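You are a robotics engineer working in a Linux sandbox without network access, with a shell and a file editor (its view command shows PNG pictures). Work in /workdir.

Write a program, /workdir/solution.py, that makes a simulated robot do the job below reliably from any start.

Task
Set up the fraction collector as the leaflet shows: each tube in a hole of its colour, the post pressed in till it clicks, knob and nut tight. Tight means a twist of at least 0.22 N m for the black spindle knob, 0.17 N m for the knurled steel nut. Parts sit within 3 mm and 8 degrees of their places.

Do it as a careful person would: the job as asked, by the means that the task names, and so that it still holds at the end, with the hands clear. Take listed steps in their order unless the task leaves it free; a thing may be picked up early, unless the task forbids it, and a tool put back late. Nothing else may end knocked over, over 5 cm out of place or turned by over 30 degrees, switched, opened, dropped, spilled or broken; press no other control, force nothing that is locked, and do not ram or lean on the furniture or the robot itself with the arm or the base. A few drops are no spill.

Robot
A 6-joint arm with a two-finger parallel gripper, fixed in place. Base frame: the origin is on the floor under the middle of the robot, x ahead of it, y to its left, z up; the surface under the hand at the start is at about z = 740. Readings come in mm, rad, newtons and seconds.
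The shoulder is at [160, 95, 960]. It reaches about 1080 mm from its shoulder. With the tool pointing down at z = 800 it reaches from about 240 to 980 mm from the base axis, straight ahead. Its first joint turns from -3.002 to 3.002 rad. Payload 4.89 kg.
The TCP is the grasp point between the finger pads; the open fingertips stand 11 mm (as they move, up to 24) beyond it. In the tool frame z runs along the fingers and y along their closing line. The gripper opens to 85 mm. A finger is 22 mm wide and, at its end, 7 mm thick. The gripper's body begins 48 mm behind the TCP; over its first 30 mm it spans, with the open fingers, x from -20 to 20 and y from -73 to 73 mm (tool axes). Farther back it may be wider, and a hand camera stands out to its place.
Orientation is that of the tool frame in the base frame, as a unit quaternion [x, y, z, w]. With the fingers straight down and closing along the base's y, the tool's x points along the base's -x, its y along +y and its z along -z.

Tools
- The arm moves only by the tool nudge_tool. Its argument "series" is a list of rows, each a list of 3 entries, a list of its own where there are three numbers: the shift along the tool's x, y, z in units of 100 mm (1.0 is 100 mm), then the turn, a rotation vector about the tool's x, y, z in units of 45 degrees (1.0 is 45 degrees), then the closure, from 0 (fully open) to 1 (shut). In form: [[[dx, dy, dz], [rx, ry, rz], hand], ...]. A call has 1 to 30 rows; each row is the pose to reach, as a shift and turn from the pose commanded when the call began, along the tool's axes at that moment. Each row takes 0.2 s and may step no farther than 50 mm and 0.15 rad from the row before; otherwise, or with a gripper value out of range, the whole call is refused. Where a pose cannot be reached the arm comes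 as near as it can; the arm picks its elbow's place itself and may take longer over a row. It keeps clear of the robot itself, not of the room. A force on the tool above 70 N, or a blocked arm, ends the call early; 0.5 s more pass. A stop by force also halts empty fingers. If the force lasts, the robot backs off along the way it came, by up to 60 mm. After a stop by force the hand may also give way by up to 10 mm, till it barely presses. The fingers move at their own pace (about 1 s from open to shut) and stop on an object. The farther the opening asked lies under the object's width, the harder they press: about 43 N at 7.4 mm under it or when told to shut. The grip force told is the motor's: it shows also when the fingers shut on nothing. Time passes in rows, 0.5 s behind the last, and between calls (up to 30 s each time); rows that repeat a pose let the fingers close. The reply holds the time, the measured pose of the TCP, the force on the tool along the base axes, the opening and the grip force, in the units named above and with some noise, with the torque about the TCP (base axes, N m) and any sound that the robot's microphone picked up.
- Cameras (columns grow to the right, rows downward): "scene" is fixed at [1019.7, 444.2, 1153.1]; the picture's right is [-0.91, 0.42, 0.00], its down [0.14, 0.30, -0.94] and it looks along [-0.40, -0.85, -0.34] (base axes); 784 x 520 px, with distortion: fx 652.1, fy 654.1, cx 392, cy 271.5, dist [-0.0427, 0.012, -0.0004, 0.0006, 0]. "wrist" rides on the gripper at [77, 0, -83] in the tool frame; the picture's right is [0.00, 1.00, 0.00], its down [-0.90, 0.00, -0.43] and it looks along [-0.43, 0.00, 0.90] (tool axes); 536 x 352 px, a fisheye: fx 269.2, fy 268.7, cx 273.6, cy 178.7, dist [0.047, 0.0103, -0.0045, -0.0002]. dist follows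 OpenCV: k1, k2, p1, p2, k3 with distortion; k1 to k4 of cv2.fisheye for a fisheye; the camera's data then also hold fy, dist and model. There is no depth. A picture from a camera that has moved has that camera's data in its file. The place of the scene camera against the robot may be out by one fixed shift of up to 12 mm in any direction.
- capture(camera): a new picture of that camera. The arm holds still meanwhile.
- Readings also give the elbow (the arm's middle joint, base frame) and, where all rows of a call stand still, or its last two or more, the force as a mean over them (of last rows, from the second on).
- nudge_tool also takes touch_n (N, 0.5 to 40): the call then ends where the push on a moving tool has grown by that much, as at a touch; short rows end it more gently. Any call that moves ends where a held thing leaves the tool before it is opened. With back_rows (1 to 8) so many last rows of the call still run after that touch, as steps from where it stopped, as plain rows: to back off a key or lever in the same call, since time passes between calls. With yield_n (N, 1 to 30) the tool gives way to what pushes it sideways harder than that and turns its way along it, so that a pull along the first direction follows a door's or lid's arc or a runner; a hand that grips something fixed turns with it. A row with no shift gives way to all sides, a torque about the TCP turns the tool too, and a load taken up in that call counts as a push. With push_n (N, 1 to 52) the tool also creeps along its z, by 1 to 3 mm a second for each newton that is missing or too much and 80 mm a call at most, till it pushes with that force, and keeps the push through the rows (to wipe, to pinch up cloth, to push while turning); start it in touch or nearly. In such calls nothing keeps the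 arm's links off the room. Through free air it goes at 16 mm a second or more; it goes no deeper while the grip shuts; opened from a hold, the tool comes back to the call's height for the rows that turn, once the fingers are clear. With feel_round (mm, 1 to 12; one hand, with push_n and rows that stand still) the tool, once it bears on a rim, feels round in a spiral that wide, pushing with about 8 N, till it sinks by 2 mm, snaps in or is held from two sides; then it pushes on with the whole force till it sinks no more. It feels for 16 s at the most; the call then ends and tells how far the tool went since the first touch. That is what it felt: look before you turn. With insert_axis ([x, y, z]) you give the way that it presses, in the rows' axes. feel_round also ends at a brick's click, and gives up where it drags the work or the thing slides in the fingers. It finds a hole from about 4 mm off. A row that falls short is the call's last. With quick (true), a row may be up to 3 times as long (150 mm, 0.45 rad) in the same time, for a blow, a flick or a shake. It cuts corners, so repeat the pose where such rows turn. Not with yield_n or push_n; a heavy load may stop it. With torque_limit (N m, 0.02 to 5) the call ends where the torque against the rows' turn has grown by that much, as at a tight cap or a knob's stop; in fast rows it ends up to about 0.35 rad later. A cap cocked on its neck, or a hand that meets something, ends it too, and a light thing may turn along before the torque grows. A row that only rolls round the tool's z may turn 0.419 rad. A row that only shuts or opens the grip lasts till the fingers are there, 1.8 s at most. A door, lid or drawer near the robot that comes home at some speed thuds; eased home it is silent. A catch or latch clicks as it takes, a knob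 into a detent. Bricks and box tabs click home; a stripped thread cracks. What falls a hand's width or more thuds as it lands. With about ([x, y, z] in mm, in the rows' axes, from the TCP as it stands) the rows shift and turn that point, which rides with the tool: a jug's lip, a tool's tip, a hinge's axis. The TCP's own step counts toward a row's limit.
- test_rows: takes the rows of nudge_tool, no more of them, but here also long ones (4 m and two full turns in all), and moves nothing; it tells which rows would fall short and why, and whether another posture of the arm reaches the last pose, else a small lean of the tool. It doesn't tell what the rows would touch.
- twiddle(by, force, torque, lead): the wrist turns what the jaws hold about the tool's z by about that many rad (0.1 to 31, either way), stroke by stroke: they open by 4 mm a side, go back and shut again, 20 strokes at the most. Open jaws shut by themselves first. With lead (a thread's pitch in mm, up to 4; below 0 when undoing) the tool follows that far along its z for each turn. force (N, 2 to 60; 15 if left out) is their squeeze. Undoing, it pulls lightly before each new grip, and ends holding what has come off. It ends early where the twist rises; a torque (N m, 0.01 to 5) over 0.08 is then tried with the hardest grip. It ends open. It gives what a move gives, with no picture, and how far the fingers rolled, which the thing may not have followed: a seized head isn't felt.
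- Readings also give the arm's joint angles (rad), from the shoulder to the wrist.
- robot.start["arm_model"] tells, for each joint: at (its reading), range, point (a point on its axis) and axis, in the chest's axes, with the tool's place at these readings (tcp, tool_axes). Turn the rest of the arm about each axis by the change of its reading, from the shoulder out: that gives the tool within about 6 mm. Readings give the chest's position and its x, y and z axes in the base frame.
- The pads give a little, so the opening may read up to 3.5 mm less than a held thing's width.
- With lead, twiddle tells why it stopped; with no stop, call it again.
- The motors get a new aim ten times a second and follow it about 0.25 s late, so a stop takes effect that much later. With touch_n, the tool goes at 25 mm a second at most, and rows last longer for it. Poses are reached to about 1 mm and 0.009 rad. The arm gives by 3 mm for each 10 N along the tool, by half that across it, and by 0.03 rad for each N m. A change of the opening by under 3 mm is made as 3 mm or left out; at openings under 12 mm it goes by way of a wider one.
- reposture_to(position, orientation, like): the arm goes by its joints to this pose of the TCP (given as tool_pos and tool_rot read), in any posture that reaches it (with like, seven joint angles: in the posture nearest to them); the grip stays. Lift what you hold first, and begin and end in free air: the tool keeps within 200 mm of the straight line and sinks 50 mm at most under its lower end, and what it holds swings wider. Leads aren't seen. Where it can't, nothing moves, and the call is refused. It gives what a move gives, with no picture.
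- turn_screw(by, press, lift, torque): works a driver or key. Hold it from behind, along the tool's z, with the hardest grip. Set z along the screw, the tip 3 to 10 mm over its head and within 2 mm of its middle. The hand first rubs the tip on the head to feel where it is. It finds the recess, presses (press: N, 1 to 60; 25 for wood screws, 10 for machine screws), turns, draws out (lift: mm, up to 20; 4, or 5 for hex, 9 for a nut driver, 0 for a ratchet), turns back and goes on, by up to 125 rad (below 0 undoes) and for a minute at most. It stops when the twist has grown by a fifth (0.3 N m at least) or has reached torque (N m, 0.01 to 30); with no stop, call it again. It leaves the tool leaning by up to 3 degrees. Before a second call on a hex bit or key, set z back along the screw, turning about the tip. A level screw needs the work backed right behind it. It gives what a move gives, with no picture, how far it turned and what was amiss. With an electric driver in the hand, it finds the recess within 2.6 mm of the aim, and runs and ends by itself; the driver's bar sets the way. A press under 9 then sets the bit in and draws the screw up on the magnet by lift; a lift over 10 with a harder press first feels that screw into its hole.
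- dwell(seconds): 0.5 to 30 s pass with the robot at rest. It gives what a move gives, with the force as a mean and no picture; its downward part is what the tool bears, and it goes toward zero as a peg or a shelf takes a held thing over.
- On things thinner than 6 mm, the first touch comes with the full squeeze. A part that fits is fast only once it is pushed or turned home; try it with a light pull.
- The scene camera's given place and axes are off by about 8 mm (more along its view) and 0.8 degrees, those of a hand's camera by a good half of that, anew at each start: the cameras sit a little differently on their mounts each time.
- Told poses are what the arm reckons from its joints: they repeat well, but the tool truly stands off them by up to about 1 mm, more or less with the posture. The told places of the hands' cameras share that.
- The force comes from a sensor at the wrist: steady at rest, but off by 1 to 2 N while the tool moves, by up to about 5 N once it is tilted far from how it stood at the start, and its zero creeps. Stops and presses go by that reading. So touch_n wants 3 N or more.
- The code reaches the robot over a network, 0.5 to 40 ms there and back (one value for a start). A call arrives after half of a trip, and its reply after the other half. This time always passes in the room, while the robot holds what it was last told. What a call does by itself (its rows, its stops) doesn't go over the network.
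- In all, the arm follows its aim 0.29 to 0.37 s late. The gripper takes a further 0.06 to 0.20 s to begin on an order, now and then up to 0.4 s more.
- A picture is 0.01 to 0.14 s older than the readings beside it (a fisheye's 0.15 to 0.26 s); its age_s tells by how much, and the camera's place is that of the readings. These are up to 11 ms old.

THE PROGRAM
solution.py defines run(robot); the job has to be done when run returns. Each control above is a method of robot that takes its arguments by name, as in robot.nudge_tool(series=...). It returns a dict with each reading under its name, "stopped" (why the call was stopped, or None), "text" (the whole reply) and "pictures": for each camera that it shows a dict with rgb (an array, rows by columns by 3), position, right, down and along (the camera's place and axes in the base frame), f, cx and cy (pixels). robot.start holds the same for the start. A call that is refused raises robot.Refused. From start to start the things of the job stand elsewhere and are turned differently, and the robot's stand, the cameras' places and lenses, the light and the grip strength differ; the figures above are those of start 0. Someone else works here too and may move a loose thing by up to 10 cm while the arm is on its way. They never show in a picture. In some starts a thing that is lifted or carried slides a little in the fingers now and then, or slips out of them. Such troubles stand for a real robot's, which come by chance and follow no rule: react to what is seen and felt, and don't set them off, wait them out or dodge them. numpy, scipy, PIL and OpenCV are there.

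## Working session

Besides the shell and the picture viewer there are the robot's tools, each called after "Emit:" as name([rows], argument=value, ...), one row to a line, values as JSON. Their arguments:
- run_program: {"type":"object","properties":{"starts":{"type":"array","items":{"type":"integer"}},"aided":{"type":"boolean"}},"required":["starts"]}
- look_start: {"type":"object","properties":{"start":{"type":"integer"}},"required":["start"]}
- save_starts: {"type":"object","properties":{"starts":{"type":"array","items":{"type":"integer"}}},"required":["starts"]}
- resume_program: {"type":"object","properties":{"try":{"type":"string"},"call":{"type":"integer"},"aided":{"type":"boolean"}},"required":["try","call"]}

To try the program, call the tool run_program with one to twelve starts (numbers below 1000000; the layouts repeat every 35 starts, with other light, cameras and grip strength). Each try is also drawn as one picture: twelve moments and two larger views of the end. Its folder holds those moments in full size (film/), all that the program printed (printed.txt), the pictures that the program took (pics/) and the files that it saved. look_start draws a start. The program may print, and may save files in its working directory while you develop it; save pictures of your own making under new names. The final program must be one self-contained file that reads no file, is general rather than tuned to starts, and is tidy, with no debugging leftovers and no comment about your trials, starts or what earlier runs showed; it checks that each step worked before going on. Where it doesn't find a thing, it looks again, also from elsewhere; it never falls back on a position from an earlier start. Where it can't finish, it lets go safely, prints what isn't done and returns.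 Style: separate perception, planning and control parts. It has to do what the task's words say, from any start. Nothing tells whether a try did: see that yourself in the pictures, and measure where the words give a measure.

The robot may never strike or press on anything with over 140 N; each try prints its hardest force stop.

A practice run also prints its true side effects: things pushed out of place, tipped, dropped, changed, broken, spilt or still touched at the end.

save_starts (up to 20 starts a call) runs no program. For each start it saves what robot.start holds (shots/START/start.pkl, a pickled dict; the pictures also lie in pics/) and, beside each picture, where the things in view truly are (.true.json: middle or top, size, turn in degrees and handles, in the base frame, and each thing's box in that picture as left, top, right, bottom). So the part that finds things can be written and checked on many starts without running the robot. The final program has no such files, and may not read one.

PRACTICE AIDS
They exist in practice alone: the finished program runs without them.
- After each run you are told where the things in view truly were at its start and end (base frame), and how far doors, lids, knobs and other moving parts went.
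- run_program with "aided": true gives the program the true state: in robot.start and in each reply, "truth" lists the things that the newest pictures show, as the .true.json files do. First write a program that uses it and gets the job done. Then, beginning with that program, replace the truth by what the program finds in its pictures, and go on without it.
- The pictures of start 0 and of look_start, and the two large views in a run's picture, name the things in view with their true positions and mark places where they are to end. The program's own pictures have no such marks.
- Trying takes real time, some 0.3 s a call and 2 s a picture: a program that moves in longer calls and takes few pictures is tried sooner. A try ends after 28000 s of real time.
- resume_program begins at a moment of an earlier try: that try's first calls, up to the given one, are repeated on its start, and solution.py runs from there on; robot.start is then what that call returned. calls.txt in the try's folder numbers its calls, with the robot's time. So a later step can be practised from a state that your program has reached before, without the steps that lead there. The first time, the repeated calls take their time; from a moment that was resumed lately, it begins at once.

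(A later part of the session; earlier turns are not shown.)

```bash
cd /workdir && cat build.sh && wc -l src/*.py && awk 'length>120{print FILENAME": "FNR}' src/*.py && cat src/1_geometry.py src/2_parts.py
```

```text
#!/bin/bash
# build.sh [dev]
cd /workdir
cat src/[0-9]*.py > solution.py
[ "$1" = dev ] && cat src/dev_hook.py >> solution.py
[ -n "$2" ] && echo "DROP=$2" >> solution.py
python -m py_compile solution.py && (python -m pyflakes solution.py 2>/dev/null; wc -l solution.py)
   283 src/1_geometry.py
   159 src/2_parts.py
   294 src/3_vision.py
   378 src/4_scene.py
   352 src/5_planning.py
   167 src/6_control.py
   497 src/7_job.py
    80 src/dev_hook.py
  2210 total
src/4_scene.py: 257
src/5_planning.py: 184
src/dev_hook.py: 10
src/dev_hook.py: 11
src/dev_hook.py: 29
src/dev_hook.py: 33
src/dev_hook.py: 34
src/dev_hook.py: 39
src/dev_hook.py: 40
src/dev_hook.py: 45
src/dev_hook.py: 47
src/dev_hook.py: 48
src/dev_hook.py: 49
src/dev_hook.py: 50
"""Sets up the fraction collector with the wrist camera and the wrist's force sensor.

Parts: geometry (shapes), perception, planning, control, and the job itself.
Lengths are in mm, angles in rad, forces in N. Poses are 4 x 4 matrices in the base frame.
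"""
import copy
from collections import namedtuple
from functools import cached_property, lru_cache
from itertools import islice, product

import cv2
import numpy as np
from scipy import ndimage
from scipy.spatial import ConvexHull, cKDTree
from scipy.spatial.transform import Rotation

rad = np.radians
UP = np.array([0.0, 0.0, 1.0])
NOMINAL_TABLE = 740.0


class Trouble(Exception):
    """A step did not work."""


# ======================================================================================
# Geometry
# ======================================================================================

def frame(origin=(0, 0, 0), turn=(0, 0, 0)):
    pose = np.eye(4)
    pose[:3, :3] = Rotation.from_rotvec(turn).as_matrix()
    pose[:3, 3] = origin
    return pose


def standing(x, y, z, yaw=0.0):
    return frame((x, y, z), (0, 0, yaw))


def carry(pose, points):
    return np.asarray(points, float) @ pose[:3, :3].T + pose[:3, 3]


def inverse(pose):
    return np.linalg.inv(pose)


def shifted(pose, shift):
    return frame(shift) @ pose


def turned(pose, turn, about):
    return frame(about, turn) @ frame(-np.asarray(about)) @ pose


def unit(vectors):
    return vectors / (np.linalg.norm(vectors, axis=-1, keepdims=True) + 1e-12)


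def wrap(angle):
    return (angle + np.pi) % (2 * np.pi) - np.pi


def yaw_of(pose):
    return np.arctan2(pose[1, 0], pose[0, 0])


def lean_of(pose):
    return np.arccos(np.clip(pose[2, 2], -1, 1))


def angle_between(first, second):
    return Rotation.from_matrix(first[:3, :3].T @ second[:3, :3]).magnitude()


def level(angle):
    """The level unit vector with this bearing."""
    return np.array([np.cos(angle), np.sin(angle), 0.0])


def circle(radius, at=(0, 0), count=12):
    angles = (np.arange(count) + 0.5) * 2 * np.pi / count
    return np.c_[np.cos(angles), np.sin(angles)] * radius + at


def rectangle(x, y):
    return np.array([(x[0], y[0]), (x[1], y[0]), (x[1], y[1]), (x[0], y[1])], float)


def at_height(outline, z):
    return np.c_[outline, np.full(len(outline), float(z))]


class Shape:
    """Convex pieces, with the edges that a camera sees and points on their skin.

    An edge point is a row of position, tangent and side radius. With a side radius it lies
    on an axis, and stands for the outline of a round wall that far to the side.
    The first pieces may be clear, and hide nothing.
    """

    FACES = 14

    def __init__(self):
        self.planes = np.zeros((0, self.FACES, 4))
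        self.clear_pieces = 0
        self.edges = np.zeros((0, 7))
        self.skin = np.zeros((0, 3))
        self.normals = np.zeros((0, 3))
        self.paint = np.zeros(0, int)

    def piece(self, lower, upper, paint=-1, spacing=5.0):
        """Adds the solid between two outlines that have the same number of corners."""
        corners = np.vstack([lower, upper])
        planes = np.unique(ConvexHull(corners).equations.round(5), axis=0)
        self.planes = np.concatenate([self.planes, np.resize(planes, (1, self.FACES, 4))])
        low, high = corners.min(0), corners.max(0)
        axes = [np.linspace(a, b, int((b - a) / spacing) + 2) for a, b in zip(low, high)]
        grid = np.stack(np.meshgrid(*axes), -1).reshape(-1, 3)
        heights = grid @ planes[:, :3].T + planes[:, 3]
        depth, face = heights.max(1), heights.argmax(1)
        near = (depth > -0.6 * spacing) & (depth < 0.4 * spacing)
        normals = planes[face[near], :3]
        return self.dab(corners, -1).dab(grid[near] - depth[near, None] * normals, paint, normals)

    def dab(self, points, paint, normals=UP):
        self.skin = np.vstack([self.skin, points])
        self.normals = np.vstack([self.normals, np.broadcast_to(normals, np.shape(points))])
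        self.paint = np.r_[self.paint, np.full(len(points), paint)]
        return self

    def block(self, x, y, z, paint=-1, spacing=5.0):
        outline = rectangle(x, y)
        return self.piece(at_height(outline, z[0]), at_height(outline, z[1]), paint, spacing)

    def drum(self, radius, z, paint=-1, at=(0, 0), walls=True):
        """Adds a cylinder, or with two radii a cone."""
        radii = np.broadcast_to(radius, 2)
        ends = [at_height(circle(r, at), height) for r, height in zip(radii, z)]
        self.piece(*ends, paint)
        if walls:
            count = int(np.clip((z[1] - z[0]) / 3.0, 2, 8))
            for share in (np.arange(count) + 1) / (count + 1):
                r, height = np.interp(share, (0, 1), radii), np.interp(share, (0, 1), z)
                self._add([(*at, height, 0, 0, 1, side * r) for side in (-1, 1)])
        return self

    def rim(self, radius, z, at=(0, 0), arc=(0, 2 * np.pi)):
        count = int(np.clip(radius * 1.8, 10, 40) * (arc[1] - arc[0]) / (2 * np.pi)) + 1
        for angle in arc[0] + (np.arange(count) + 0.5) / count * (arc[1] - arc[0]):
            point = level(angle) * radius + (*at, z)
            self._add([(*point, *level(angle + np.pi / 2), 0)])
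        return self

    def line(self, start, end):
        start, end = np.array(start, float), np.array(end, float)
        count = int(np.clip(np.linalg.norm(end - start) / 3.5, 3, 14))
        for share in (np.arange(count) + 1) / (count + 1):
            self._add([(*(start + share * (end - start)), *unit(end - start), 0)])
        return self

    def border(self, outline, z):
        corners = at_height(outline, z)
        for start, end in zip(corners, np.roll(corners, -1, 0)):
            self.line(start, end)
        return self

    def uprights(self, outline, z):
        for corner in outline:
            self.line((*corner, z[0]), (*corner, z[1]))
        return self

    def _add(self, rows):
        self.edges = np.vstack([self.edges, rows])


class Body:
    """A shape at a pose."""

    def __init__(self, shape, pose, part=None):
        self.shape, self.pose, self.part = shape, pose, part
        low, high = shape.skin.min(0), shape.skin.max(0)
        self.centre, self.radius = (low + high) / 2, np.linalg.norm(high - low) / 2

    @property
    def origin(self):
        return self.pose[:3, 3]

    @property
    def middle(self):
        return carry(self.pose, self.centre)

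    @property
    def spot(self):
        return carry(self.pose, self.part.spot)

    @property
    def skin(self):
        return carry(self.pose, self.shape.skin)

    @property
    def is_level(self):
        """Whether it stands upright or upside down. Only a plate can rest at a slight lean."""
        return abs(self.pose[2, 2]) > np.cos(rad(2.5 if self.part in PLATES else 10))

    def at(self, pose):
        return Body(self.shape, pose, self.part)

    def levelled(self):
        axis = self.pose[:3, 2]
        return self.at(turned(self.pose, np.cross(axis, np.sign(axis[2]) * UP), self.middle))

    def distance(self, points):
        """How far points lie outside the body (too little near its corners)."""
        local = carry(inverse(self.pose), points)
        planes = self.shape.planes
        heights = local @ planes[..., :3].reshape(-1, 3).T + planes[..., 3].ravel()
        return heights.reshape(len(local), len(planes), -1).max(2).min(1)

    def hides(self, eye, points, grow=-0.6):
        """Which points are hidden from the eye by the body, grown by so much."""
        hidden = np.zeros(len(points), bool)
        rays = points - eye
        share = np.clip(rays @ (self.middle - eye) / (rays * rays).sum(1), 0, 1)
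        near = np.linalg.norm(eye + share[:, None] * rays - self.middle, axis=1) < self.radius + 3
        if near.any():
            planes = self.shape.planes[self.shape.clear_pieces:]
            start = planes[..., :3] @ carry(inverse(self.pose), eye) + planes[..., 3] - grow
            rate = rays[near] @ self.pose[:3, :3] @ planes[..., :3].reshape(-1, 3).T
            rate = rate.reshape(-1, *start.shape) + 1e-9
            crossing = -start / rate
            enters = np.where(rate < 0, crossing, 0).max(2)
            leaves = np.where(rate > 0, crossing, 1).min(2)
            hidden[near] = (np.maximum(enters, 0) < np.minimum(leaves, 1)).any(1)
        return hidden


def fingertip(opening):
    """How far the fingertips stand beyond the TCP."""
    return np.sqrt(57.0 ** 2 - (opening / 2 - 5.2) ** 2) - 32.5


@lru_cache(None)
def fingers_shape(opening):
    shape, gap, tip = Shape(), opening / 2, fingertip(opening)
    for side in (-1, 1):
        for x, y, z in ((11, (gap, gap + 7.5), (tip - 38, tip)),
                        (11, (gap + 7, gap + 14), (tip - 45, tip - 7)),
                        (19, (gap + 1, gap + 34), (tip - 62, tip - 38)),
                        (19, (min(gap, 20), 68 + opening / 8), (-100, tip - 58))):
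            shape.block((-x, x), np.sort(side * np.array(y)), z, spacing=30)
    return shape.block((-21, 21), (-45, 45), (-107, -48), spacing=30)


@lru_cache(None)
def housing_shape():
    shape = Shape()
    shape.block((-57, -20), (-19, 19), (-130, -88), spacing=30)
    shape.block((64, 104), (-22, 22), (-125, -84), spacing=30)
    shape.block((20, 80), (-12, 12), (-140, -100), spacing=30)
    shape.block((-38, 38), (-38, 38), (-190, -95), spacing=30)
    return shape.block((-50, 50), (-50, 50), (-300, -190), spacing=60)


def hand_bodies(tool, opening):
    return [Body(fingers_shape(round(opening)), tool), Body(housing_shape(), tool)]


def tool_pose(position, heading, tilt=0.0):
    """The hand with a level closing line. Its camera looks along the heading, and a positive
    tilt swings the fingers that way."""
    return frame(position, (0, 0, heading)) @ frame(turn=(0, np.pi - tilt, 0))


def heading_of(tool):
    return np.arctan2(-tool[0, 1], tool[1, 1])


def tilt_of(tool):
    return np.arctan2(tool[:3, 2] @ level(heading_of(tool)), -tool[2, 2])


# ======================================================================================
# The parts. A part's frame has its origin in the middle of its underside, z up.
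# ======================================================================================

PLAIN, BARE, RED, ORANGE, YELLOW, GREEN, BLUE, PURPLE, SLATE, UNSEEN = range(10)

DECK, RACK = 49.0, 24.0
SOCKET = np.array([100.0, 41.0])
ARM_SPAN = 59.2
HOLE_CIRCLE = 58.0
HOLES = [(colour, level(rad(angle))[:2] * HOLE_CIRCLE) for colour, angle in (
    (YELLOW, -90), (BLUE, -45), (BLUE, 0), (RED, 45), (RED, 90),
    (GREEN, 135), (GREEN, 180), (GREEN, 225))]


def square(side, at=(0, 0)):
    return rectangle((-side / 2, side / 2), (-side / 2, side / 2)) + at


def add_square_bar(shape, side, z, paint=PLAIN, at=(0, 0), bevel=0.0):
    outline = square(side, at)
    shape.piece(at_height(outline, z[0]), at_height(outline, z[1]), paint)
    return shape.border(square(side - 2 * bevel, at), z[1]).uprights(square(side - bevel, at), z)


def add_spindle(shape):
    shape.drum(17.6, (49, 56), PLAIN, walls=False).rim(17.4, 56)
    shape.drum(7.0, (56, 110.5), PLAIN, walls=False).rim(7.7, 110.5, arc=rad((-35, 215)))
    return shape.drum(4.0, (110.5, 124), PLAIN).rim(3.0, 124)


def add_socket(shape):
    add_square_bar(shape, 28, (50, 74.5), at=SOCKET, bevel=0.7)
    return shape.border(square(16.3, SOCKET), 74.5)


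def drive_shape():
    """The origin is under the spindle, and the front faces -y."""
    shape = Shape().block((-84, 126), (-91.5, 84.5), (0, 48.5), PLAIN, spacing=9)
    shape.border(rectangle((-82.5, 124.5), (-90.2, 83.2)), 49)
    return add_socket(add_spindle(shape))


def turntable_shape():
    shape = Shape().drum(76, (0, 4), PLAIN, walls=False).rim(76, 3.5)
    return shape.drum(15.5, (4, 36), PLAIN).rim(15.2, 36).rim(8.6, 36)


def disc_shape(holes):
    shape = Shape().drum(76, (0, 5), walls=False).rim(76, 4.5)
    shape.drum(15.5, (5, 20), PLAIN).rim(15.2, 20).rim(8.6, 20, arc=rad((-45, 225)))
    for colour, centre in holes:
        shape.rim(12.5, 5.8, centre).rim(16.5, 5.8, centre)
        shape.dab(at_height(circle(14.5, centre), 5.8), colour)
    return shape


def knob_shape():
    shape = Shape().drum(12.8, (0, 8), PLAIN).rim(12.6, 0).rim(4.4, 0)
    return shape.drum(17.5, (8, 22), PLAIN).rim(17.0, 22).rim(17.3, 8).rim(4.4, 22)


def nut_shape():
    shape = Shape().drum(7.4, (0, 8), PLAIN).rim(7.2, 0).rim(3.5, 0)
    return shape.drum(12.3, (8, 18), PLAIN).rim(11.9, 18).rim(12.1, 8).rim(3.5, 18)


def tube_shape(colour):
    shape = Shape().drum(10.9, (0, 53)).rim(10.1, 2.2)
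    shape.clear_pieces = 1
    shape.drum(11.9, (53, 71.6), colour).rim(12, 71.6).rim(8.8, 71.6).rim(11.9, 53)
    glossy_top = shape.normals[:, 2] > 0.5
    shape.paint[glossy_top] = -1
    return shape


def post_shape():
    shape = add_square_bar(Shape(), 14, (0, 94), bevel=0.4).uprights(square(13.6), (24, 92)).border(square(13), 0)
    add_square_bar(shape, 9.6, (94, 105), bevel=0.3)
    return shape.drum(3, (105, 116), PLAIN).rim(2.1, 116)


def arm_shape():
    """The origin is under the square hole, and the round hole lies toward -x."""
    far = (-ARM_SPAN, 0)
    ends = np.vstack([circle(12)[[9, 10, 11, 0, 1, 2]], circle(14, far)[3:9]])
    shape = Shape().piece(at_height(ends, 0), at_height(ends, 12), ORANGE)
    for z in (0, 12):
        shape.rim(11.4, z, arc=rad((-88, 88))).rim(13.3, z, far, arc=rad((88, 272)))
        for side in (-1, 1):
            shape.line((0, side * 11.4, z), (-ARM_SPAN, side * 13.3, z))
        shape.border(square(10.8), z).rim(9.25, z, far)
    return shape


def counter_shape():
    shape = Shape().drum(8, (0, 11), PLAIN).rim(7.3, 0).rim(4.6, 0)
    return shape.drum(14, (11, 25), PURPLE).rim(13.5, 25).rim(13.5, 11).rim(4.6, 25)


def cup_shape():
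    shape = Shape().drum(3.8, (0, 18), PLAIN).drum(7, (18, 22), PLAIN, walls=False)
    shape.drum((7, 19), (22, 40), PLAIN)
    return shape.drum(19, (40, 51), PLAIN).rim(19.1, 51).rim(17.7, 51)


def leaflet_shape():
    """The origin is at the middle of its foot, and it leans back toward +y."""
    def face(x, up):
        return np.array([x, up * np.sin(rad(30)), up * np.cos(rad(30))])

    lower = [face(-210, 0), face(210, 0), (210, 200, 0), (-210, 200, 0)]
    upper = [face(-210, 309), face(210, 309), face(210, 309) + (0, 45, 0), face(-210, 309) + (0, 45, 0)]
    shape = Shape().piece(lower, upper, PLAIN, spacing=14)
    for x, up in (((-210, 210), (7, 309)), ((113, 192), (18, 86))):
        corners = [face(*corner) for corner in rectangle(x, up)]
        for start, end in zip(corners, corners[1:] + corners[:1]):
            shape.line(start, end)
    return shape


# A part is first sought as a patch of some colours and radius round a spot of it. It has usual
# and rare rests, each a lean in degrees and a height over the table. It looks the same again
# after a turn by its period (0: any turn). The fingers take it at the grip point, where it has
# that width, with their tips at one of the depths beyond that point, and squeeze it by so much.
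Part = namedtuple("Part", "name shape colours spot patch rests rare_rests period grip width depths squeeze",
                  defaults=([(0, 0)], [], 360, None, None, None, None))
FLAT, EITHER_WAY, ON_ITS_SIDE = [(0, 0)], [(0, 0), (180, 0)], [(90, 0)]
PROPPED_UP = [(lean, 0) for lean in (9, 19, 30, 42)]

DRIVE = Part("drive", drive_shape(), [PLAIN], (21, -3.5, 49), 90)
SPINDLE = Part("spindle", add_spindle(Shape()), [PLAIN], (0, 0, 105), 8, period=0)
POST_SOCKET = Part("socket", add_socket(Shape()), [PLAIN], (*SOCKET, 74), 14)
LEAFLET = Part("leaflet", leaflet_shape(), [PLAIN], (0, 0, 0), 0)
TURNTABLE = Part("turntable", turntable_shape(), [PLAIN], (0, 0, 4), 68, FLAT, PROPPED_UP, 0,
                 grip=(0, 0, 27), width=31, depths=(11, 7), squeeze=12)
DISC = Part("tube disc", disc_shape(HOLES), [RED, YELLOW, GREEN, BLUE], (0, 0, 6), 76, FLAT, PROPPED_UP,
            grip=(0, 0, 14), width=31, depths=(6, 3), squeeze=12)
BLANK_DISC = DISC._replace(name="blank disc", shape=disc_shape([]), period=0)
KNOB = Part("knob", knob_shape(), [PLAIN], (0, 0, 15), 14, EITHER_WAY, ON_ITS_SIDE, 0,
            grip=(0, 0, 15), width=35, depths=(8, 4, 1), squeeze=8)
NUT = Part("nut", nut_shape(), [PLAIN], (0, 0, 13), 10, EITHER_WAY, ON_ITS_SIDE, 0,
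           grip=(0, 0, 13), width=24.2, depths=(6, 3, 0), squeeze=8)
POST = Part("post", post_shape(), [PLAIN], (0, 0, 100), 7, [(0, 4)], ON_ITS_SIDE, 90,
            grip=(0, 0, 80), width=14, depths=(16, 8, 2, -1), squeeze=14)
ARM = Part("drip arm", arm_shape(), [ORANGE], (-30.6, 0, 8), 40, FLAT, [(lean, 0) for lean in (16, -16, 35, -35)],
           grip=(-1, 0, 7), width=24.5, depths=(4, 1), squeeze=8)
COUNTER = Part("drop counter", counter_shape(), [PURPLE], (0, 0, 18), 11, EITHER_WAY, ON_ITS_SIDE, 0,
               grip=(0, 0, 18), width=28, depths=(4.5, 1.5, -1), squeeze=8)
CUP = Part("drip cup", cup_shape(), [PLAIN], (0, 0, 45), 15, FLAT, [(180, 0), (71, 0)], 0,
           grip=(0, 0, 45), width=38, depths=(9, 5), squeeze=7)
TUBES = {colour: Part(f"{name} tube", tube_shape(colour), [colour], (0, 0, 63), 10, [(0, 1)],
                      [(lean, 0) for lean in (90, 48, 25, 70, 110, 180)], 0,
                      grip=(0, 0, 60), width=21.8, depths=(12, 7, 3), squeeze=7)
         for colour, name in ((YELLOW, "yellow"), (BLUE, "blue"), (RED, "red"), (GREEN, "green"))}
PLATES, RACKED = [TURNTABLE, DISC, BLANK_DISC], [POST, *TUBES.values()]
LOOSE_PARTS = [TURNTABLE, ARM, COUNTER, *(TUBES[colour] for colour, _ in HOLES), KNOB, CUP, NUT, POST]
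```

```bash
cd /workdir && cat src/3_vision.py
```

```text
# ======================================================================================
# Perception: pictures
# ======================================================================================

class Camera:
    """What is learnt about the wrist camera: how it sits on its mount, and its colour cast."""

    def __init__(self):
        self.mount = np.zeros(6)
        self.cast = np.zeros(2)


class View:
    """A picture of the wrist camera, with the hand as it stood."""

    def __init__(self, picture, tool, opening, camera):
        self.picture, self.tool, self.camera = picture, tool, camera
        self.fingers, self.load = hand_bodies(tool, opening)[0], None
        self.image = cv2.GaussianBlur(picture["rgb"].astype(np.float32), (0, 0), 0.6)
        self.size = np.array(self.image.shape[1::-1])
        self.told_eye = np.array(picture["position"], float)
        self.told_axes = Rotation.from_matrix([picture[k] for k in ("right", "down", "along")])
        self.focal = np.array([picture["f"], picture["fy"]])
        self.centre = np.array([picture["cx"], picture["cy"]])
        self._flows, self._placed = {}, (None, None)

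    @property
    def eye(self):
        return self._placement()[0]

    @property
    def axes(self):
        return self._placement()[1]

    def _placement(self):
        mount = self.camera.mount
        if self._placed[0] is not mount:
            eye = self.told_eye + mount[:3] @ self.told_axes.as_matrix()
            self._placed = mount, (eye, (Rotation.from_rotvec(mount[3:]) * self.told_axes).as_matrix())
        return self._placed[1]

    def imagined_from(self, tool, opening, load=None):
        """This view's geometry with the hand elsewhere, to tell what would be seen there."""
        move, view = tool @ inverse(self.tool), copy.copy(self)
        view.tool, view.fingers, view.load = tool, hand_bodies(tool, opening)[0], load
        view.told_eye = carry(move, self.told_eye)
        view.told_axes = self.told_axes * Rotation.from_matrix(move[:3, :3]).inv()
        view._placed = (None, None)
        return view

    def project(self, points):
        local = (points - self.eye) @ self.axes.T
        aside = np.hypot(local[..., 0], local[..., 1]) + 1e-9
        angle = np.minimum(np.arctan2(aside, local[..., 2]), 1.5)
        bent = angle * np.polyval([*self.picture["dist"][::-1], 1], angle * angle)
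        return local[..., :2] * (bent / aside)[..., None] * self.focal + self.centre

    def rays(self, pixels):
        lens = np.array([[self.focal[0], 0, self.centre[0]], [0, self.focal[1], self.centre[1]], [0, 0, 1]])
        flat = cv2.fisheye.undistortPoints(np.array(pixels, float).reshape(-1, 1, 2), lens,
                                           np.array(self.picture["dist"], float))
        return unit(np.c_[flat[:, 0], np.ones(len(flat))] @ self.axes)

    def aside(self, point, shift):
        """The part of a shift at this point that lies across the line of sight."""
        return np.linalg.norm(np.cross(shift, unit(point - self.eye)))

    def inside(self, pixels, margin=4):
        return np.all((pixels > margin) & (pixels < self.size - 1 - margin), axis=-1)

    @cached_property
    def hand_mask(self):
        columns, rows = np.meshgrid(*(np.arange(1.5, n, 4) for n in self.size))
        ends = self.eye + 400 * self.rays(np.c_[columns.ravel(), rows.ravel()])
        mask = self.fingers.hides(self.eye, ends, 0).reshape(rows.shape).astype(np.uint8)
        return cv2.resize(mask, self.size, interpolation=cv2.INTER_NEAREST) > 0

    @property
    def chroma(self):
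        logs = np.log(cv2.GaussianBlur(self.image, (0, 0), 0.6) + 4)
        return logs[..., [0, 2]] - logs[..., 1:2]

    def colour_cast(self):
        """The chroma of neutral grey, judged from the dark fingers."""
        dark = self.hand_mask & (self.image.max(2) < np.percentile(self.image.max(2)[self.hand_mask], 40))
        return np.median(self.chroma[dark], axis=0) - (0.03, -0.07)

    @cached_property
    def colours(self):
        """The colour class of each pixel."""
        red, blue = np.moveaxis(self.chroma - self.camera.cast, 2, 0)
        hue, strength = np.degrees(np.arctan2(blue, red)) % 360, np.hypot(red, blue)
        colours = np.full(hue.shape, PLAIN, np.uint8)
        for colour, middle, width, least in (
                (BARE, 215, 32, 0.06), (GREEN, 215, 25, 0.37), (SLATE, 135, 35, 0.12),
                (BLUE, 130, 25, 0.42), (PURPLE, 58, 28, 0.15), (RED, 0, 20, 0.17),
                (ORANGE, 309, 27, 0.33), (YELLOW, 269, 14, 0.3)):
            colours[(np.abs((hue - middle + 180) % 360 - 180) < width) & (strength > least)] = colour
        colours[self.hand_mask] = UNSEEN
        return colours

    def colours_at(self, points):
        pixels = self.project(points)
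        column, row = np.moveaxis(np.clip(pixels + 0.5, 0, self.size - 1).astype(int), -1, 0)
        return np.where(self.inside(pixels, 1), self.colours[row, column], UNSEEN)

    def flow(self, blur):
        """Edge directions as doubled angles, with a length of about 1 on a clear edge."""
        if blur not in self._flows:
            logs = np.log(self.image + 25)
            dx, dy = (cv2.Sobel(logs, cv2.CV_32F, *order) / 8 for order in ((1, 0), (0, 1)))
            energy = (dx * dx + dy * dy).sum(2)
            flow = np.dstack([(dx * dx - dy * dy).sum(2), 2 * (dx * dy).sum(2)])
            flow /= (cv2.GaussianBlur(energy, (0, 0), 1.2) + 0.003)[..., None]
            self._flows[blur] = cv2.GaussianBlur(flow, (0, 0), blur) * np.hypot(1, blur / 1.3) * 0.7
        return self._flows[blur]

    @cached_property
    def detail(self):
        """How dense the edges are round each pixel."""
        return cv2.GaussianBlur(np.linalg.norm(self.flow(0.5), axis=2), (0, 0), 2.0) * ~self.hand_mask

    def sample(self, field, pixels):
        return cv2.remap(field, pixels.astype(np.float32), None, cv2.INTER_LINEAR)

    def visible(self, body, points, others):
        seen = self.inside(self.project(points))
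        for other, grow in [(body, -0.6), (self.fingers, 1.0), (self.load, 1.0)] + [(other, 0.5) for other in others]:
            if other and seen.any():
                seen[seen] = ~other.hides(self.eye, points[seen], grow)
        return seen

    def outline(self, body, others):
        """The body's edge points that can be seen, with their normals in the picture."""
        edges = body.shape.edges
        points, tangents = carry(body.pose, edges[:, :3]), edges[:, 3:6] @ body.pose[:3, :3].T
        sideways = np.cross(tangents, unit(self.eye - points))
        points = points + edges[:, 6:] * unit(sideways)
        seen = self.visible(body, points, others) & (np.linalg.norm(sideways, axis=1) > 0.2)
        points, tangents = points[seen], tangents[seen]
        along = unit(self.project(points + 0.1 * tangents) - self.project(points))
        return points, along[:, ::-1] * (1, -1)

    def share_shown(self, body, others):
        """The share of the body's edges on the camera's side that are in the picture and not hidden."""
        points = carry(body.pose, body.shape.edges[:, :3])
        points = points[~body.hides(self.eye, points)]
        return self.visible(body, points, others).mean()

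    def nearest_edges(self, pixels, normals, reach):
        """How far along its normal each point lies from an edge, and how clear that edge is."""
        steps = np.arange(-reach - 1, reach + 1.01, 0.25)
        line = pixels[:, None] + steps[None, :, None] * normals[:, None]
        profile = np.log(self.sample(self.image, line) + 25)
        slope, steps = np.linalg.norm(profile[:, 4:] - profile[:, :-4], axis=2), steps[3:-3]
        before, middle, after = slope[:, :-2], slope[:, 1:-1], slope[:, 2:]
        merit = middle * ((middle >= before) & (middle > after)) * np.exp(-0.5 * (steps / reach) ** 2)
        best = np.arange(len(pixels)), merit.argmax(1)
        bend = np.minimum(before[best] - 2 * middle[best] + after[best], -1e-6)
        offsets = steps[best[1]] + np.clip(0.125 * (before[best] - after[best]) / bend, -0.25, 0.25)
        return offsets, np.clip((merit[best] - 0.04) / 0.12, 0, 1)


# ======================================================================================
# Perception: fitting a body to pictures
# ======================================================================================

def nearby(body, bodies, span=330):
    return [other for other in bodies if other is not body
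            and np.linalg.norm(other.middle - body.middle) < span + other.radius]


def showing(body, views, others):
    """The views that show the body, nearest first."""
    shown = [view for view in views if len(view.outline(body, others)[0]) > 0.12 * len(body.shape.edges)]
    return sorted(shown, key=lambda view: np.linalg.norm(view.eye - body.middle))


def best_of(candidates):
    return max(candidates, key=lambda item: item[0], default=(0.0, None))


def agreement(body, views, others, shifts=np.zeros((1, 3)), blur=0.5):
    """How well edges and colours agree with the body at each shift, about 1 at best."""
    edge_sum, colour_sum, edge_count, colour_count = 0, 0, 0, 0
    shape = body.shape
    facing_up = shape.normals @ body.pose[2, :3] > 0.45
    painted = np.flatnonzero((shape.paint > PLAIN) | (shape.paint == PLAIN) & facing_up)
    painted = painted[::len(painted) // 100 + 1]
    skin = carry(body.pose, shape.skin[painted])
    for view in views:
        points, normals = view.outline(body, others)
        if len(points) < 5:
            continue
        weight = 1 / np.linalg.norm(view.eye - body.middle) ** 2 * 300 ** 2
        flow = view.sample(view.flow(blur), view.project(points + shifts[:, None]))
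        doubled = np.c_[normals[:, 0] ** 2 - normals[:, 1] ** 2, 2 * normals[:, 0] * normals[:, 1]]
        edge_sum += weight * np.minimum((flow * doubled).sum(2), 1).sum(1)
        edge_count += weight * len(points)
        seen = view.visible(body, skin, others)
        found, paint = view.colours_at(skin[seen] + shifts[:, None]), shape.paint[painted][seen]
        right, dull = (found == paint).sum(1), ((found == SLATE) & (paint == BLUE)).sum(1)
        colour_sum += weight * (right + np.minimum(dull, 2 * right))
        colour_count += weight * seen.sum()
    edges = edge_sum / (edge_count + 0.05 * len(shape.edges)) + np.zeros(len(shifts))
    return edges, colour_sum / (colour_count + 1e-6) + np.zeros(len(shifts))


def merit(body, views, others, shifts=np.zeros((1, 3)), blur=0.5):
    edges, colours = agreement(body, views, others, shifts, blur)
    return edges * (0.3 + 0.7 * np.minimum(colours / 0.4, 1)) + 0.05 * colours


def milkiness(body, views, others):
    """How much of a tube's clear part is seen to be paler than what lies on both sides of it."""
    axis, paler = carry(body.pose, np.outer(np.arange(8, 48, 6.5), UP)), [[0.3]]
    for view in views:
        points = axis[view.visible(body, axis, others), None]
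        if len(points):
            across = unit(np.cross(body.pose[:3, 2], view.eye - points)) * np.c_[[-17, -6, -3, 0, 3, 6, 17]]
            light = np.log(view.sample(view.image, view.project(points + across)) + 4).mean(2)
            paler.append(np.clip((light[:, 1:-1].mean(1) - light[:, [0, -1]].max(1)) / 0.13, 0, 1))
    return np.concatenate(paler).mean()


def scan(body, poses, views, others, span, step, axes=np.eye(3)[:2]):
    """The poses, each at its best shift along the axes, best first."""
    ticks = np.arange(-round(span / step), round(span / step) + 1) * step
    shifts = np.stack(np.meshgrid(*[ticks] * len(axes)), -1).reshape(-1, len(axes)) @ axes
    distance = min(np.linalg.norm(view.eye - body.middle) for view in views)
    blur = 1.0 if step * 270 / distance < 2.6 else 2.0
    found = []
    for pose in poses:
        merits = merit(body.at(pose), views, others, shifts, blur)
        found.append((merits.max(), shifted(pose, shifts[merits.argmax()])))
    return [pose for _, pose in sorted(found, key=lambda item: -item[0])]


def edge_equations(body, view, others, reach):
    """For each edge point: its place, its pixel error, that error's gradient, and a weight."""
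    points, normals = view.outline(body, others)
    if len(points) == 0:
        return points, np.zeros(0), points, np.zeros(0)
    pixels = view.project(points)
    errors, weights = view.nearest_edges(pixels, normals, reach)
    moved = view.project(points[:, None] + 0.1 * np.eye(3)) - pixels[:, None]
    return points, errors, (moved * normals[:, None]).sum(2) / 0.1, weights


def robust_solve(matrix, errors, weights, prior, spread, reach):
    """Least squares that discounts outliers, for a step with the given prior and spread."""
    scale = max(0.3, reach / 4)
    step = np.zeros(matrix.shape[1])
    for round_ in range(6):
        soft = scale * (3 if round_ < 2 else 1)
        share = weights / (1 + ((errors - matrix @ step) / soft) ** 2)
        normal = (matrix.T * share) @ matrix + np.diag(1 / spread ** 2)
        step = np.linalg.solve(normal, (matrix.T * share) @ errors + prior / spread ** 2)
    return step


def refine(body, views, others, spread, axes=np.eye(3), reaches=(3, 2.5, 2, 1.5, 1.5), about=None):
    """The body moved onto its edges. The spread tells how far it may shift along the axes
    and turn about them."""
    total = np.zeros(6)
    about = body.middle if about is None else about
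    for reach in reaches:
        rows = [edge_equations(body, view, others, reach) for view in views]
        points, errors, slopes, weights = (np.concatenate(column) for column in zip(*rows))
        matrix = np.c_[slopes @ axes, np.cross(points - about, slopes) @ axes]
        step = robust_solve(matrix, errors, weights, -total, np.array(spread, float), reach)
        total += step
        body = body.at(shifted(turned(body.pose, axes @ step[3:], about), axes @ step[:3]))
        about = about + axes @ step[:3]
    return body


def calibrate(camera, body, height, views, others, reaches):
    """Fits the camera's mount together with the place of a level body that lies at about
    this height. Returns the body."""
    spread = np.array([50, 50, 0.5, 0.5, 8, 8, 8, 0.012, 0.012, 0.012])
    for reach in reaches:
        rows = []
        for view in views:
            points, errors, slopes, weights = edge_equations(body, view, others, reach)
            rows.append((np.c_[slopes, np.cross(points - body.origin, slopes)[:, 2], -slopes @ view.axes.T,
                               np.cross(points - view.eye, slopes) @ view.axes.T], errors, weights))
        prior = np.r_[0, 0, height - body.origin[2], 0, -camera.mount]
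        step = robust_solve(*(np.concatenate(column) for column in zip(*rows)), prior, spread, reach)
        body = body.at(shifted(turned(body.pose, step[3] * UP, body.origin), step[:3]))
        camera.mount = camera.mount + step[4:]
    return body
```

```bash
cd /workdir && cat src/4_scene.py
```

```text
# ======================================================================================
# Perception: the scene
# ======================================================================================

class Grid:
    """Square cells on the table round a centre."""

    def __init__(self, centre, span, step):
        self.span, self.step = step * round(span / step), step
        ticks = np.arange(-self.span, self.span + step / 2, step)
        self.cells = np.stack(np.meshgrid(centre[0] + ticks, centre[1] + ticks, [0.0]), -1)[:, :, 0]

    def share(self, views, colours, z):
        """For each cell the share of the views that see one of the colours there, at this
        height, and the number of views that see it at all."""
        votes, seen = 0, 0
        for view in views:
            found = view.colours_at(self.cells + z * UP)
            votes, seen = votes + np.isin(found, colours), seen + (found != UNSEEN)
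        return (votes / np.maximum(seen, 1)).astype(np.float32), seen

    def detail(self, views, z):
        """For each cell how much detail all the views that see it have there, at this height."""
        total, seen = 0, 0
        for view in views:
            shown = view.colours_at(self.cells + z * UP) != UNSEEN
            total += shown * np.log(view.sample(view.detail, view.project(self.cells + z * UP)) + 0.05)
            seen += shown
        return np.exp(total / np.maximum(seen, 1)).astype(np.float32) * (seen > 0)

    def disc(self, radius):
        size = 2 * int(radius / self.step + 0.5) + 1
        return cv2.getStructuringElement(cv2.MORPH_ELLIPSE, (size, size))

    def total(self, field, radius):
        return cv2.filter2D(field, -1, self.disc(radius).astype(np.float32))

    def patches(self, field, radius):
        """How much more of the field lies within the radius of each cell than round it."""
        outer = radius * 1.3 + 14
        inside, around = self.total(field, radius), self.total(field, outer)
        area = self.disc(radius).sum()
        return inside / area - 0.7 * (around - inside) / (self.disc(outer).sum() - area)

    def peaks(self, field, apart, least):
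        """The cells where the field has a peak, the highest first."""
        peaks = (field == cv2.dilate(field, self.disc(apart))) & (field > least)
        return self.cells[peaks][np.argsort(-field[peaks])]

    def lookup(self, field, points):
        indices = np.round((points - self.cells[0, 0]) / self.step).astype(int).clip(0, len(field) - 1)
        return field[indices[..., 1], indices[..., 0]]

    def covered(self, bodies, z, margin):
        cells = self.cells + z * UP
        covered = np.zeros(cells.shape[:2], bool)
        for body in bodies:
            near = np.linalg.norm(cells - body.middle, axis=2) < body.radius + margin
            if near.any():
                covered[near] |= body.distance(cells[near]) < margin
        return covered


def resting(part, lean, table):
    """The part's pose when it rests on the table at this lean, with its spot over the origin."""
    pose = frame(turn=(0, lean, 0))
    x, y, _ = carry(pose, part.spot)
    return shifted(pose, (-x, -y, table - carry(pose, part.shape.skin)[:, 2].min()))


class TableMap:
    """Where the table is bare, and what stands on it besides the known bodies."""

    CLUTTER, FURNITURE, WALL = 28.0, 270.0, 700.0

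    def __init__(self, centre, views, table):
        self.grid, self.table = Grid(centre, 760, 4), table
        share, seen = self.grid.share(views, [BARE], table)
        self.seen, self.bare = seen > 0, (share > 0.3) | (share * seen > 1.5)
        self.explained = np.zeros_like(self.bare)
        self.detail = self.grid.detail(views, table + 10)
        slate = self.grid.share(views, [SLATE], table + RACK)[0] > 0.5
        self.racks = ndimage.binary_opening(ndimage.binary_closing(slate, self.grid.disc(14)), self.grid.disc(14))
        labels, _ = ndimage.label(ndimage.binary_opening(self.bare, iterations=3))
        top = labels == np.bincount(labels[labels > 0]).argmax()
        self.top = self.grid.cells[top]
        self.border = ConvexHull(self.top[:, :2]).equations

    def holds(self, points, margin=0.0):
        return np.all(points[..., :2] @ self.border[:, :2].T + self.border[:, 2] < -margin, axis=-1)

    def rack_at(self, points):
        return self.grid.lookup(self.racks, points)

    def clutter_at(self, points):
        return self.grid.lookup(self.seen & ~self.bare & ~self.explained, points)

    def novelties(self, views, bodies):
        """Places where the views show a small thing that was not there before, the plainest first."""
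        grid, z = self.grid, self.table + 10
        before = np.maximum(grid.patches(self.detail * ~self.explained, 10), 0)
        news = grid.patches(grid.detail(views, z), 10) - cv2.dilate(before, grid.disc(12))
        news *= self.seen & self.holds(grid.cells, 10) & ~self.racks & ~grid.covered(bodies, z, 8)
        return grid.peaks(news * (grid.share(views, [BARE], z)[1] > 1), 30, 0.17)

    def explain(self, body):
        self.explained |= self.grid.covered([body], self.table + 10, 7)

    def obstacles(self, leaflet):
        """Points on the racks and other low clutter, on big things, and on the wall at the
        table's right end."""
        cells = self.grid.cells
        unknown = ndimage.binary_opening(self.seen & ~self.bare & ~self.explained)
        points = [cells[unknown & self.holds(cells)] + (self.table + z) * UP for z in (10, self.CLUTTER)]
        yaw = rad(cv2.minAreaRect(self.top[:, :2].astype(np.float32))[2])
        square_on = standing(0, 0, self.table, yaw_of(leaflet.pose) + wrap(4 * (yaw - yaw_of(leaflet.pose))) / 4)
        top = carry(inverse(square_on), self.top)
        big = cv2.morphologyEx(unknown.astype(np.uint8), cv2.MORPH_OPEN, self.grid.disc(55)) > 0
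        big &= carry(inverse(square_on), cells)[..., 1] > top[:, 1].min() + 60
        big &= ~ndimage.binary_erosion(big)
        points += [cells[big][::3] + (self.table + z) * UP for z in np.arange(60, self.FURNITURE + 1, 30)]
        y, z = np.meshgrid(np.arange(-300, top[:, 1].max(), 25), np.arange(0, self.WALL, 25))
        wall = np.c_[np.full(y.size, top[:, 0].max()), y.ravel(), z.ravel()]
        return np.vstack(points + [carry(square_on, wall)])

    def free_places(self, bodies, room):
        """Places on the table with so much room round them."""
        free = self.bare & self.holds(self.grid.cells)
        for z in (10, 60):
            free &= ~self.grid.covered(bodies, self.table + z, 2)
        return self.grid.cells[ndimage.distance_transform_edt(free) * self.grid.step > room]


class Scene:
    """What stands where. A body is replaced whenever it is seen anew."""

    SOME, FAIR, GOOD = 0.25, 0.33, 0.45
    RARE = 0.75

    def __init__(self):
        self.camera = Camera()
        self.table = NOMINAL_TABLE
        self.map = None
        self.bodies = []
        self.mounted = []
        self.refuted = []

    def the(self, part):
        return next((body for body in self.bodies if body.part is part), None)

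    def replace(self, old, new):
        """Exchanges one body for another. Either may be None."""
        self.bodies = [body for body in self.bodies if body is not old] + ([new] if new else [])
        if old in self.mounted:
            self.mounted = [body for body in self.mounted if body is not old] + ([new] if new else [])
        if new and self.map:
            self.map.explain(new)
        return new

    def move_drive(self, drive):
        """Puts the drive at a new place, with all that is mounted on it."""
        move = drive.pose @ inverse(self.the(DRIVE).pose)
        for body in list(self.mounted):
            self.replace(body, body.at(move @ body.pose))
        self.replace(self.the(DRIVE), drive)

    def around(self, body, former=None):
        """The other bodies near one. The spindle and the socket are not hidden by their drive."""
        whole = self.the(DRIVE) if body.part in (SPINDLE, POST_SOCKET) else former
        return [other for other in nearby(body, self.bodies) if other is not whole]

    def loose(self):
        return [body for body in self.bodies if body.part.grip and body not in self.mounted]

    def settle(self, body, views, others, sag=2.0, turn=0.15):
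        """Fits a body that rests on something, and may sink and turn by about so much.
        Only the colours tell the disc's holes apart."""
        if body.is_level:
            fit = refine(body.levelled(), views, others, (6, 6, sag, 1e-4, 1e-4, turn if body.part.period else 1e-4))
        elif body.part in PLATES:
            fit = refine(body, views, others, (8, 8, 8, 0.15, 0.15, 0.15), reaches=(6, 5, 4, 3, 2, 1.5, 1.5))
        else:
            fit = refine(body, views, others, (6, 6, sag, 0.15, 0.15, turn))
        if body.part is DISC:
            spun = [fit.at(fit.pose @ frame(turn=spin * UP)) for spin in rad(np.arange(0, 360, 45))]
            return max(spun, key=lambda disc: agreement(disc, views, others)[1][0])
        return fit

    def seeds(self, part, views, grid, z, others, count=8):
        """Places where patches of the part's colours are seen at this height. The post mirrors
        the table, and is sought by the detail of its top, above all over a rack."""
        share, seen = grid.share(views, part.colours, z)
        share[grid.covered(others, z, 4) | (seen == 0)] = 0
        if part is POST:
            rack = grid.total(grid.share(views, [SLATE], self.table + RACK)[0], 18) / grid.disc(18).sum()
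            strength = grid.detail(views, z) * (0.4 + np.minimum(2 * rack, 1))
        else:
            strength = grid.patches(share, part.patch)
        strength *= np.minimum(seen / min(3, len(views)), 1)
        strength[~grid.disc(grid.span).astype(bool)] = 0
        if part not in PLATES or z < self.table + 10:
            strength[grid.covered(others, z, 5)] = 0
        if self.map:
            strength[~self.map.holds(grid.cells, 15)] = 0
            strength[self.map.rack_at(grid.cells) & (part not in RACKED) & (z < self.table + RACK)] = 0
        return grid.peaks(strength, min(part.patch, 40) + 6, max(0.03, 0.25 * strength.max()))[:count]

    def match(self, part, rest, place, views, others):
        """The best fit, with its merit, of the part in this rest near a place."""
        body = Body(part.shape, shifted(rest, place * (1, 1, 0)), part)
        others = nearby(body, others)
        enough, views = min(3, len(views)), showing(body, views, others)[:6]
        if not views:
            return 0.0, None
        if part in PLATES and not body.is_level:
            fits = self.propped_fits(body, views, others)
        else:
            yaws = rad(np.arange(0, max(part.period, 1) if body.is_level else 360, 10 if part is DRIVE else 15))
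            span, step = (48, 4) if part is DRIVE else (28, 4) if part in PLATES else (10, 2)
            poses = scan(body, [turned(body.pose, yaw * UP, body.spot) for yaw in yaws], views[:4], others, span, step)
            if part.shape.clear_pieces and not body.is_level:
                poses.sort(key=lambda pose: milkiness(body.at(pose), views, others) < 0.35)
            fits = [self.settle(body.at(pose), views, others) for pose in poses[:3]]
            fits = [fit for fit in fits if abs(fit.spot[2] - body.spot[2]) < (6 if self.map else 12)]
        witness = np.sqrt(min(1, len(views) / enough))
        return best_of((merit(fit, views, others)[0] * witness * self.trust(fit, views, others), fit) for fit in fits)

    def propped_fits(self, body, views, others):
        """Fits of a plate that leans on something: by its outline, and the disc then by its holes."""
        plate = Body(BLANK_DISC.shape, body.pose, BLANK_DISC) if body.part is DISC else body
        poses = [turned(body.pose, yaw * UP, body.spot) for yaw in rad(np.arange(0, 360, 15))]
        fits = [self.settle(plate.at(pose), views, others)
                for pose in scan(plate, poses, views[:4], others, 28, 4, np.eye(3))[:3]]
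        if body.part is not DISC:
            return fits
        plate = max(fits, key=lambda fit: merit(fit, views, others)[0])
        poses = [plate.pose @ frame(turn=spin * UP) for spin in rad(np.arange(0, 45, 3))]
        return [self.settle(body.at(scan(body, poses, views[:4], others, 3, 3)[0]), views, others)]

    def trust(self, body, views, others):
        """Less than 1 for a fit that lies in another body or a rack, is mostly hidden, has no bare
        table round it, lacks a fallen tube's haze, or is where a close look has not shown this part."""
        for other in others:
            pierced = other.part.grip and body.part is not DISC and body.distance(other.skin).min() < -6
            if pierced or other.distance([body.spot, body.middle]).min() < 0:
                return 0.0
        trust = min(1, max(view.share_shown(body, others) for view in views) / 0.5)
        if body.part.patch < 60 and body.skin[:, 2].min() < self.table + RACK / 2:
            if self.map.rack_at(body.middle) and body.middle[2] < self.table + RACK:
                return 0.0
            trust *= min(1, self.footing(body, views, others) / (0.4 if body.is_level else 0.8)) ** 2
        if body.shape.clear_pieces and not body.is_level:
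            trust *= 0.5 + 0.75 * milkiness(body, views, others)
        return trust * 0.7 ** self.refutals(body)

    def refutals(self, body):
        return sum(other.part is body.part and np.linalg.norm(other.middle - body.middle) < 25 for other in self.refuted)

    def footing(self, body, views, others):
        """The share of the ground round a body that is seen to be table or rack."""
        grid, z = Grid(body.middle, body.radius + 20, 5), body.middle[2]
        ring = grid.cells[grid.covered([body], z, 20) & ~grid.covered([body], z, 8)] + self.table * UP
        colours = np.concatenate([view.colours_at(ring[view.visible(body, ring, others)]) for view in views])
        return (np.isin(colours, (BARE, SLATE)).sum() + 1) / ((colours != UNSEEN).sum() + 1)

    def search(self, part, views, centre, span, former=None, least=FAIR, floor=0.0):
        """The part as it is found within a span of the centre, on a floor so high over the table,
        or None; with its merit."""
        others = [body for body in self.bodies if body is not former and not (part is DRIVE and body in self.mounted)]
        grid = Grid(centre, span, 4 if part.patch < 60 else 8)
        found = []
        for rests, weight in [(part.rests, 1.0)] + [([rest], self.RARE) for rest in part.rare_rests if self.map]:
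            for rest in (resting(part, rad(lean), self.table + floor + height) for lean, height in rests):
                count = 2 if part in PLATES and weight < 1 else 8
                for seed in self.seeds(part, views, grid, carry(rest, part.spot)[2], others, count):
                    fit, body = self.match(part, rest, seed, views, others)
                    found.append((fit * weight, body))
            if best_of(found)[0] > self.GOOD * weight:
                break
        return best_of(item for item in found if item[0] > least)

    def search_on_drive(self, part, views, centre, span):
        """The part as it is found on the drive's deck, the turntable or the disc, or None; with its merit."""
        floors = [DECK] + [body.origin[2] + 5 - self.table for body in self.mounted if body.part in PLATES]
        fits = (self.search(part, views, centre, span, floor=floor) for floor in floors[:1 if part in PLATES else 3])
        return best_of(fit for fit in fits if fit[1] and self.over_drive(fit[1], fit[1].part.patch))

    def over_drive(self, body, margin):
        return self.the(DRIVE).distance([np.r_[body.middle[:2], self.table + DECK / 2]])[0] < margin

    def guesses(self, part, views, former, centre, span):
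        """Where the part may be: near its former place, where something new lies, on the drive,
        or anywhere within a span of the centre."""
        if former:
            yield self.search(part, views, former.middle, 170)[1]
            if part not in PLATES:
                for place in self.map.novelties(views, self.bodies)[:3]:
                    yield Body(part.shape, shifted(resting(part, 0, self.table), place), part)
            if self.over_drive(former, 120):
                yield self.search_on_drive(part, views, self.the(DRIVE).middle, 130)[1]
        yield self.search(part, views, centre, span, least=self.SOME)[1]

    def identify(self, guess, views):
        """The part as close views show it near a guess, in any rest; or None. It takes more to
        believe in it where something unknown stood from the start."""
        part, span, least = guess.part, 25 + guess.radius, self.RARE * self.SOME
        fits = [self.search(part, views, guess.middle, span, least=least)]
        if self.over_drive(guess, part.patch):
            fits.append(self.search_on_drive(part, views, guess.middle, span))
        best, body = best_of(fits)
        if body and (body.is_level or self.map.clutter_at(body.middle)):
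            least = self.FAIR if body.is_level else self.SOME
        return body if best > least else None

    def confirm(self, body, views, former=None, span=6, sag=2.0):
        """The body fitted near its place in close views, and its merit in the last of them."""
        others, poses = self.around(body, former), [body.pose]
        keyed = body.part is POST and body in self.mounted
        if (body.part.period or not body.is_level) and not keyed:
            turn = min(rad(7), 2.5 / body.radius)
            poses += [turned(body.pose, way * turn * UP, body.spot) for way in (-1, 1, -2, 2, -3, 3)
                      if abs(way * turn) < rad(8)]
        start = body.at(scan(body, poses, views, others, span, 1.2)[0])
        fit = self.settle(start, views, others, sag, 0.01 if keyed else 0.15)
        return min(merit(fit, shown, others)[0] for shown in (views, views[-1:])), fit

    def held(self, load, view):
        """The load fitted between the fingers, and its merit. A slide along the line of sight
        hardly shows, so it takes more to believe in one, unless it goes the way of the weight."""
        axes, grip = view.tool[:3, :3], carry(load.pose, load.part.grip)
        rolls, play = (rad((0, -4, 4, -8, 8)), 0.03) if load.part in (DISC, ARM) else ([0], 0.002)
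        rolled = [turned(load.pose, roll * load.pose[:3, 2], grip) for roll in rolls]
        fits = []
        for pose in rolled:
            fit = refine(load.at(pose), [view], [], (1.5, 1.5, 0.15, 0.002, 0.003, play), axes,
                         (4, 3, 2, 1.5, 1.5), grip)
            fits.append((merit(fit, [view], [])[0] - 0.2 * angle_between(fit.pose, load.pose), fit))
        sight = unit(grip - view.eye)
        sideways = np.array([np.cross(axes[:, 1], sight), 0.15 * axes[:, 1]])
        slides = [-5 * sight, 0 * sight, 5 * sight] + [-12 * UP, -18 * UP] * (load.part in RACKED)
        for pitch in rad((0, -6, 6, -13, 13, -20, 20)):
            poses = [shifted(turned(pose, pitch * axes[:, 1], grip), slide) for pose in rolled[:3] for slide in slides]
            spread = (1, 0.5, 1, 0.002, 0.03 if pitch else 0.005, play)
            for pose in scan(load, poses, [view], [], 10, 1.0, sideways)[:1 if pitch else len(slides) - 1]:
                fit = refine(load.at(pose), [view], [], spread, axes, about=grip)
                slide = carry(fit.pose, load.part.grip) - grip
                oddness = min(abs(slide @ sight), np.hypot(*slide[:2]) + max(slide[2], -0.3 * slide[2]))
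                doubt = 0.07 + 0.012 * oddness + 0.2 * angle_between(fit.pose, load.pose)
                fits.append((merit(fit, [view], [])[0] - doubt, fit))
        return best_of(fits)

    def first_sight(self, views, centre):
        """Learns the camera's mount roughly from the disc or the drive. Tells whether one was seen."""
        for part in (DISC, DRIVE):
            options = []
            for forward in (0, -10, 10):
                self.camera.mount = np.array([0, 0, forward, 0, 0, 0], float)
                best, body = self.search(part, views, centre, 600)
                options.append((best, (body, self.camera.mount)))
                if best > self.GOOD:
                    break
            body, self.camera.mount = best_of(options)[1]
            if body:
                calibrate(self.camera, body, self.table, showing(body, views, []), [], (5, 4, 3, 2, 1.5))
                return True
        return False

    def find_leaflet(self, views, bearing):
        """The leaflet stands somewhere beyond the drive and faces the robot's side."""
        drive = self.the(DRIVE)
        guesses = [standing(*(drive.middle + 170 * level(yaw))[:2], self.table, yaw - np.pi / 2)
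                   for yaw in bearing + rad(np.arange(-48, 49, 6))]
        body = Body(LEAFLET.shape, guesses[0], LEAFLET)
        fits = [refine(body.at(pose), views, [drive], (20, 20, 1e-2, 1e-4, 1e-4, 0.1), reaches=(8, 6, 4, 3, 2))
                for pose in scan(body, guesses, views, [drive], 130, 8)[:4]]
        return best_of((merit(fit, views, [drive])[0], fit) for fit in fits)
```

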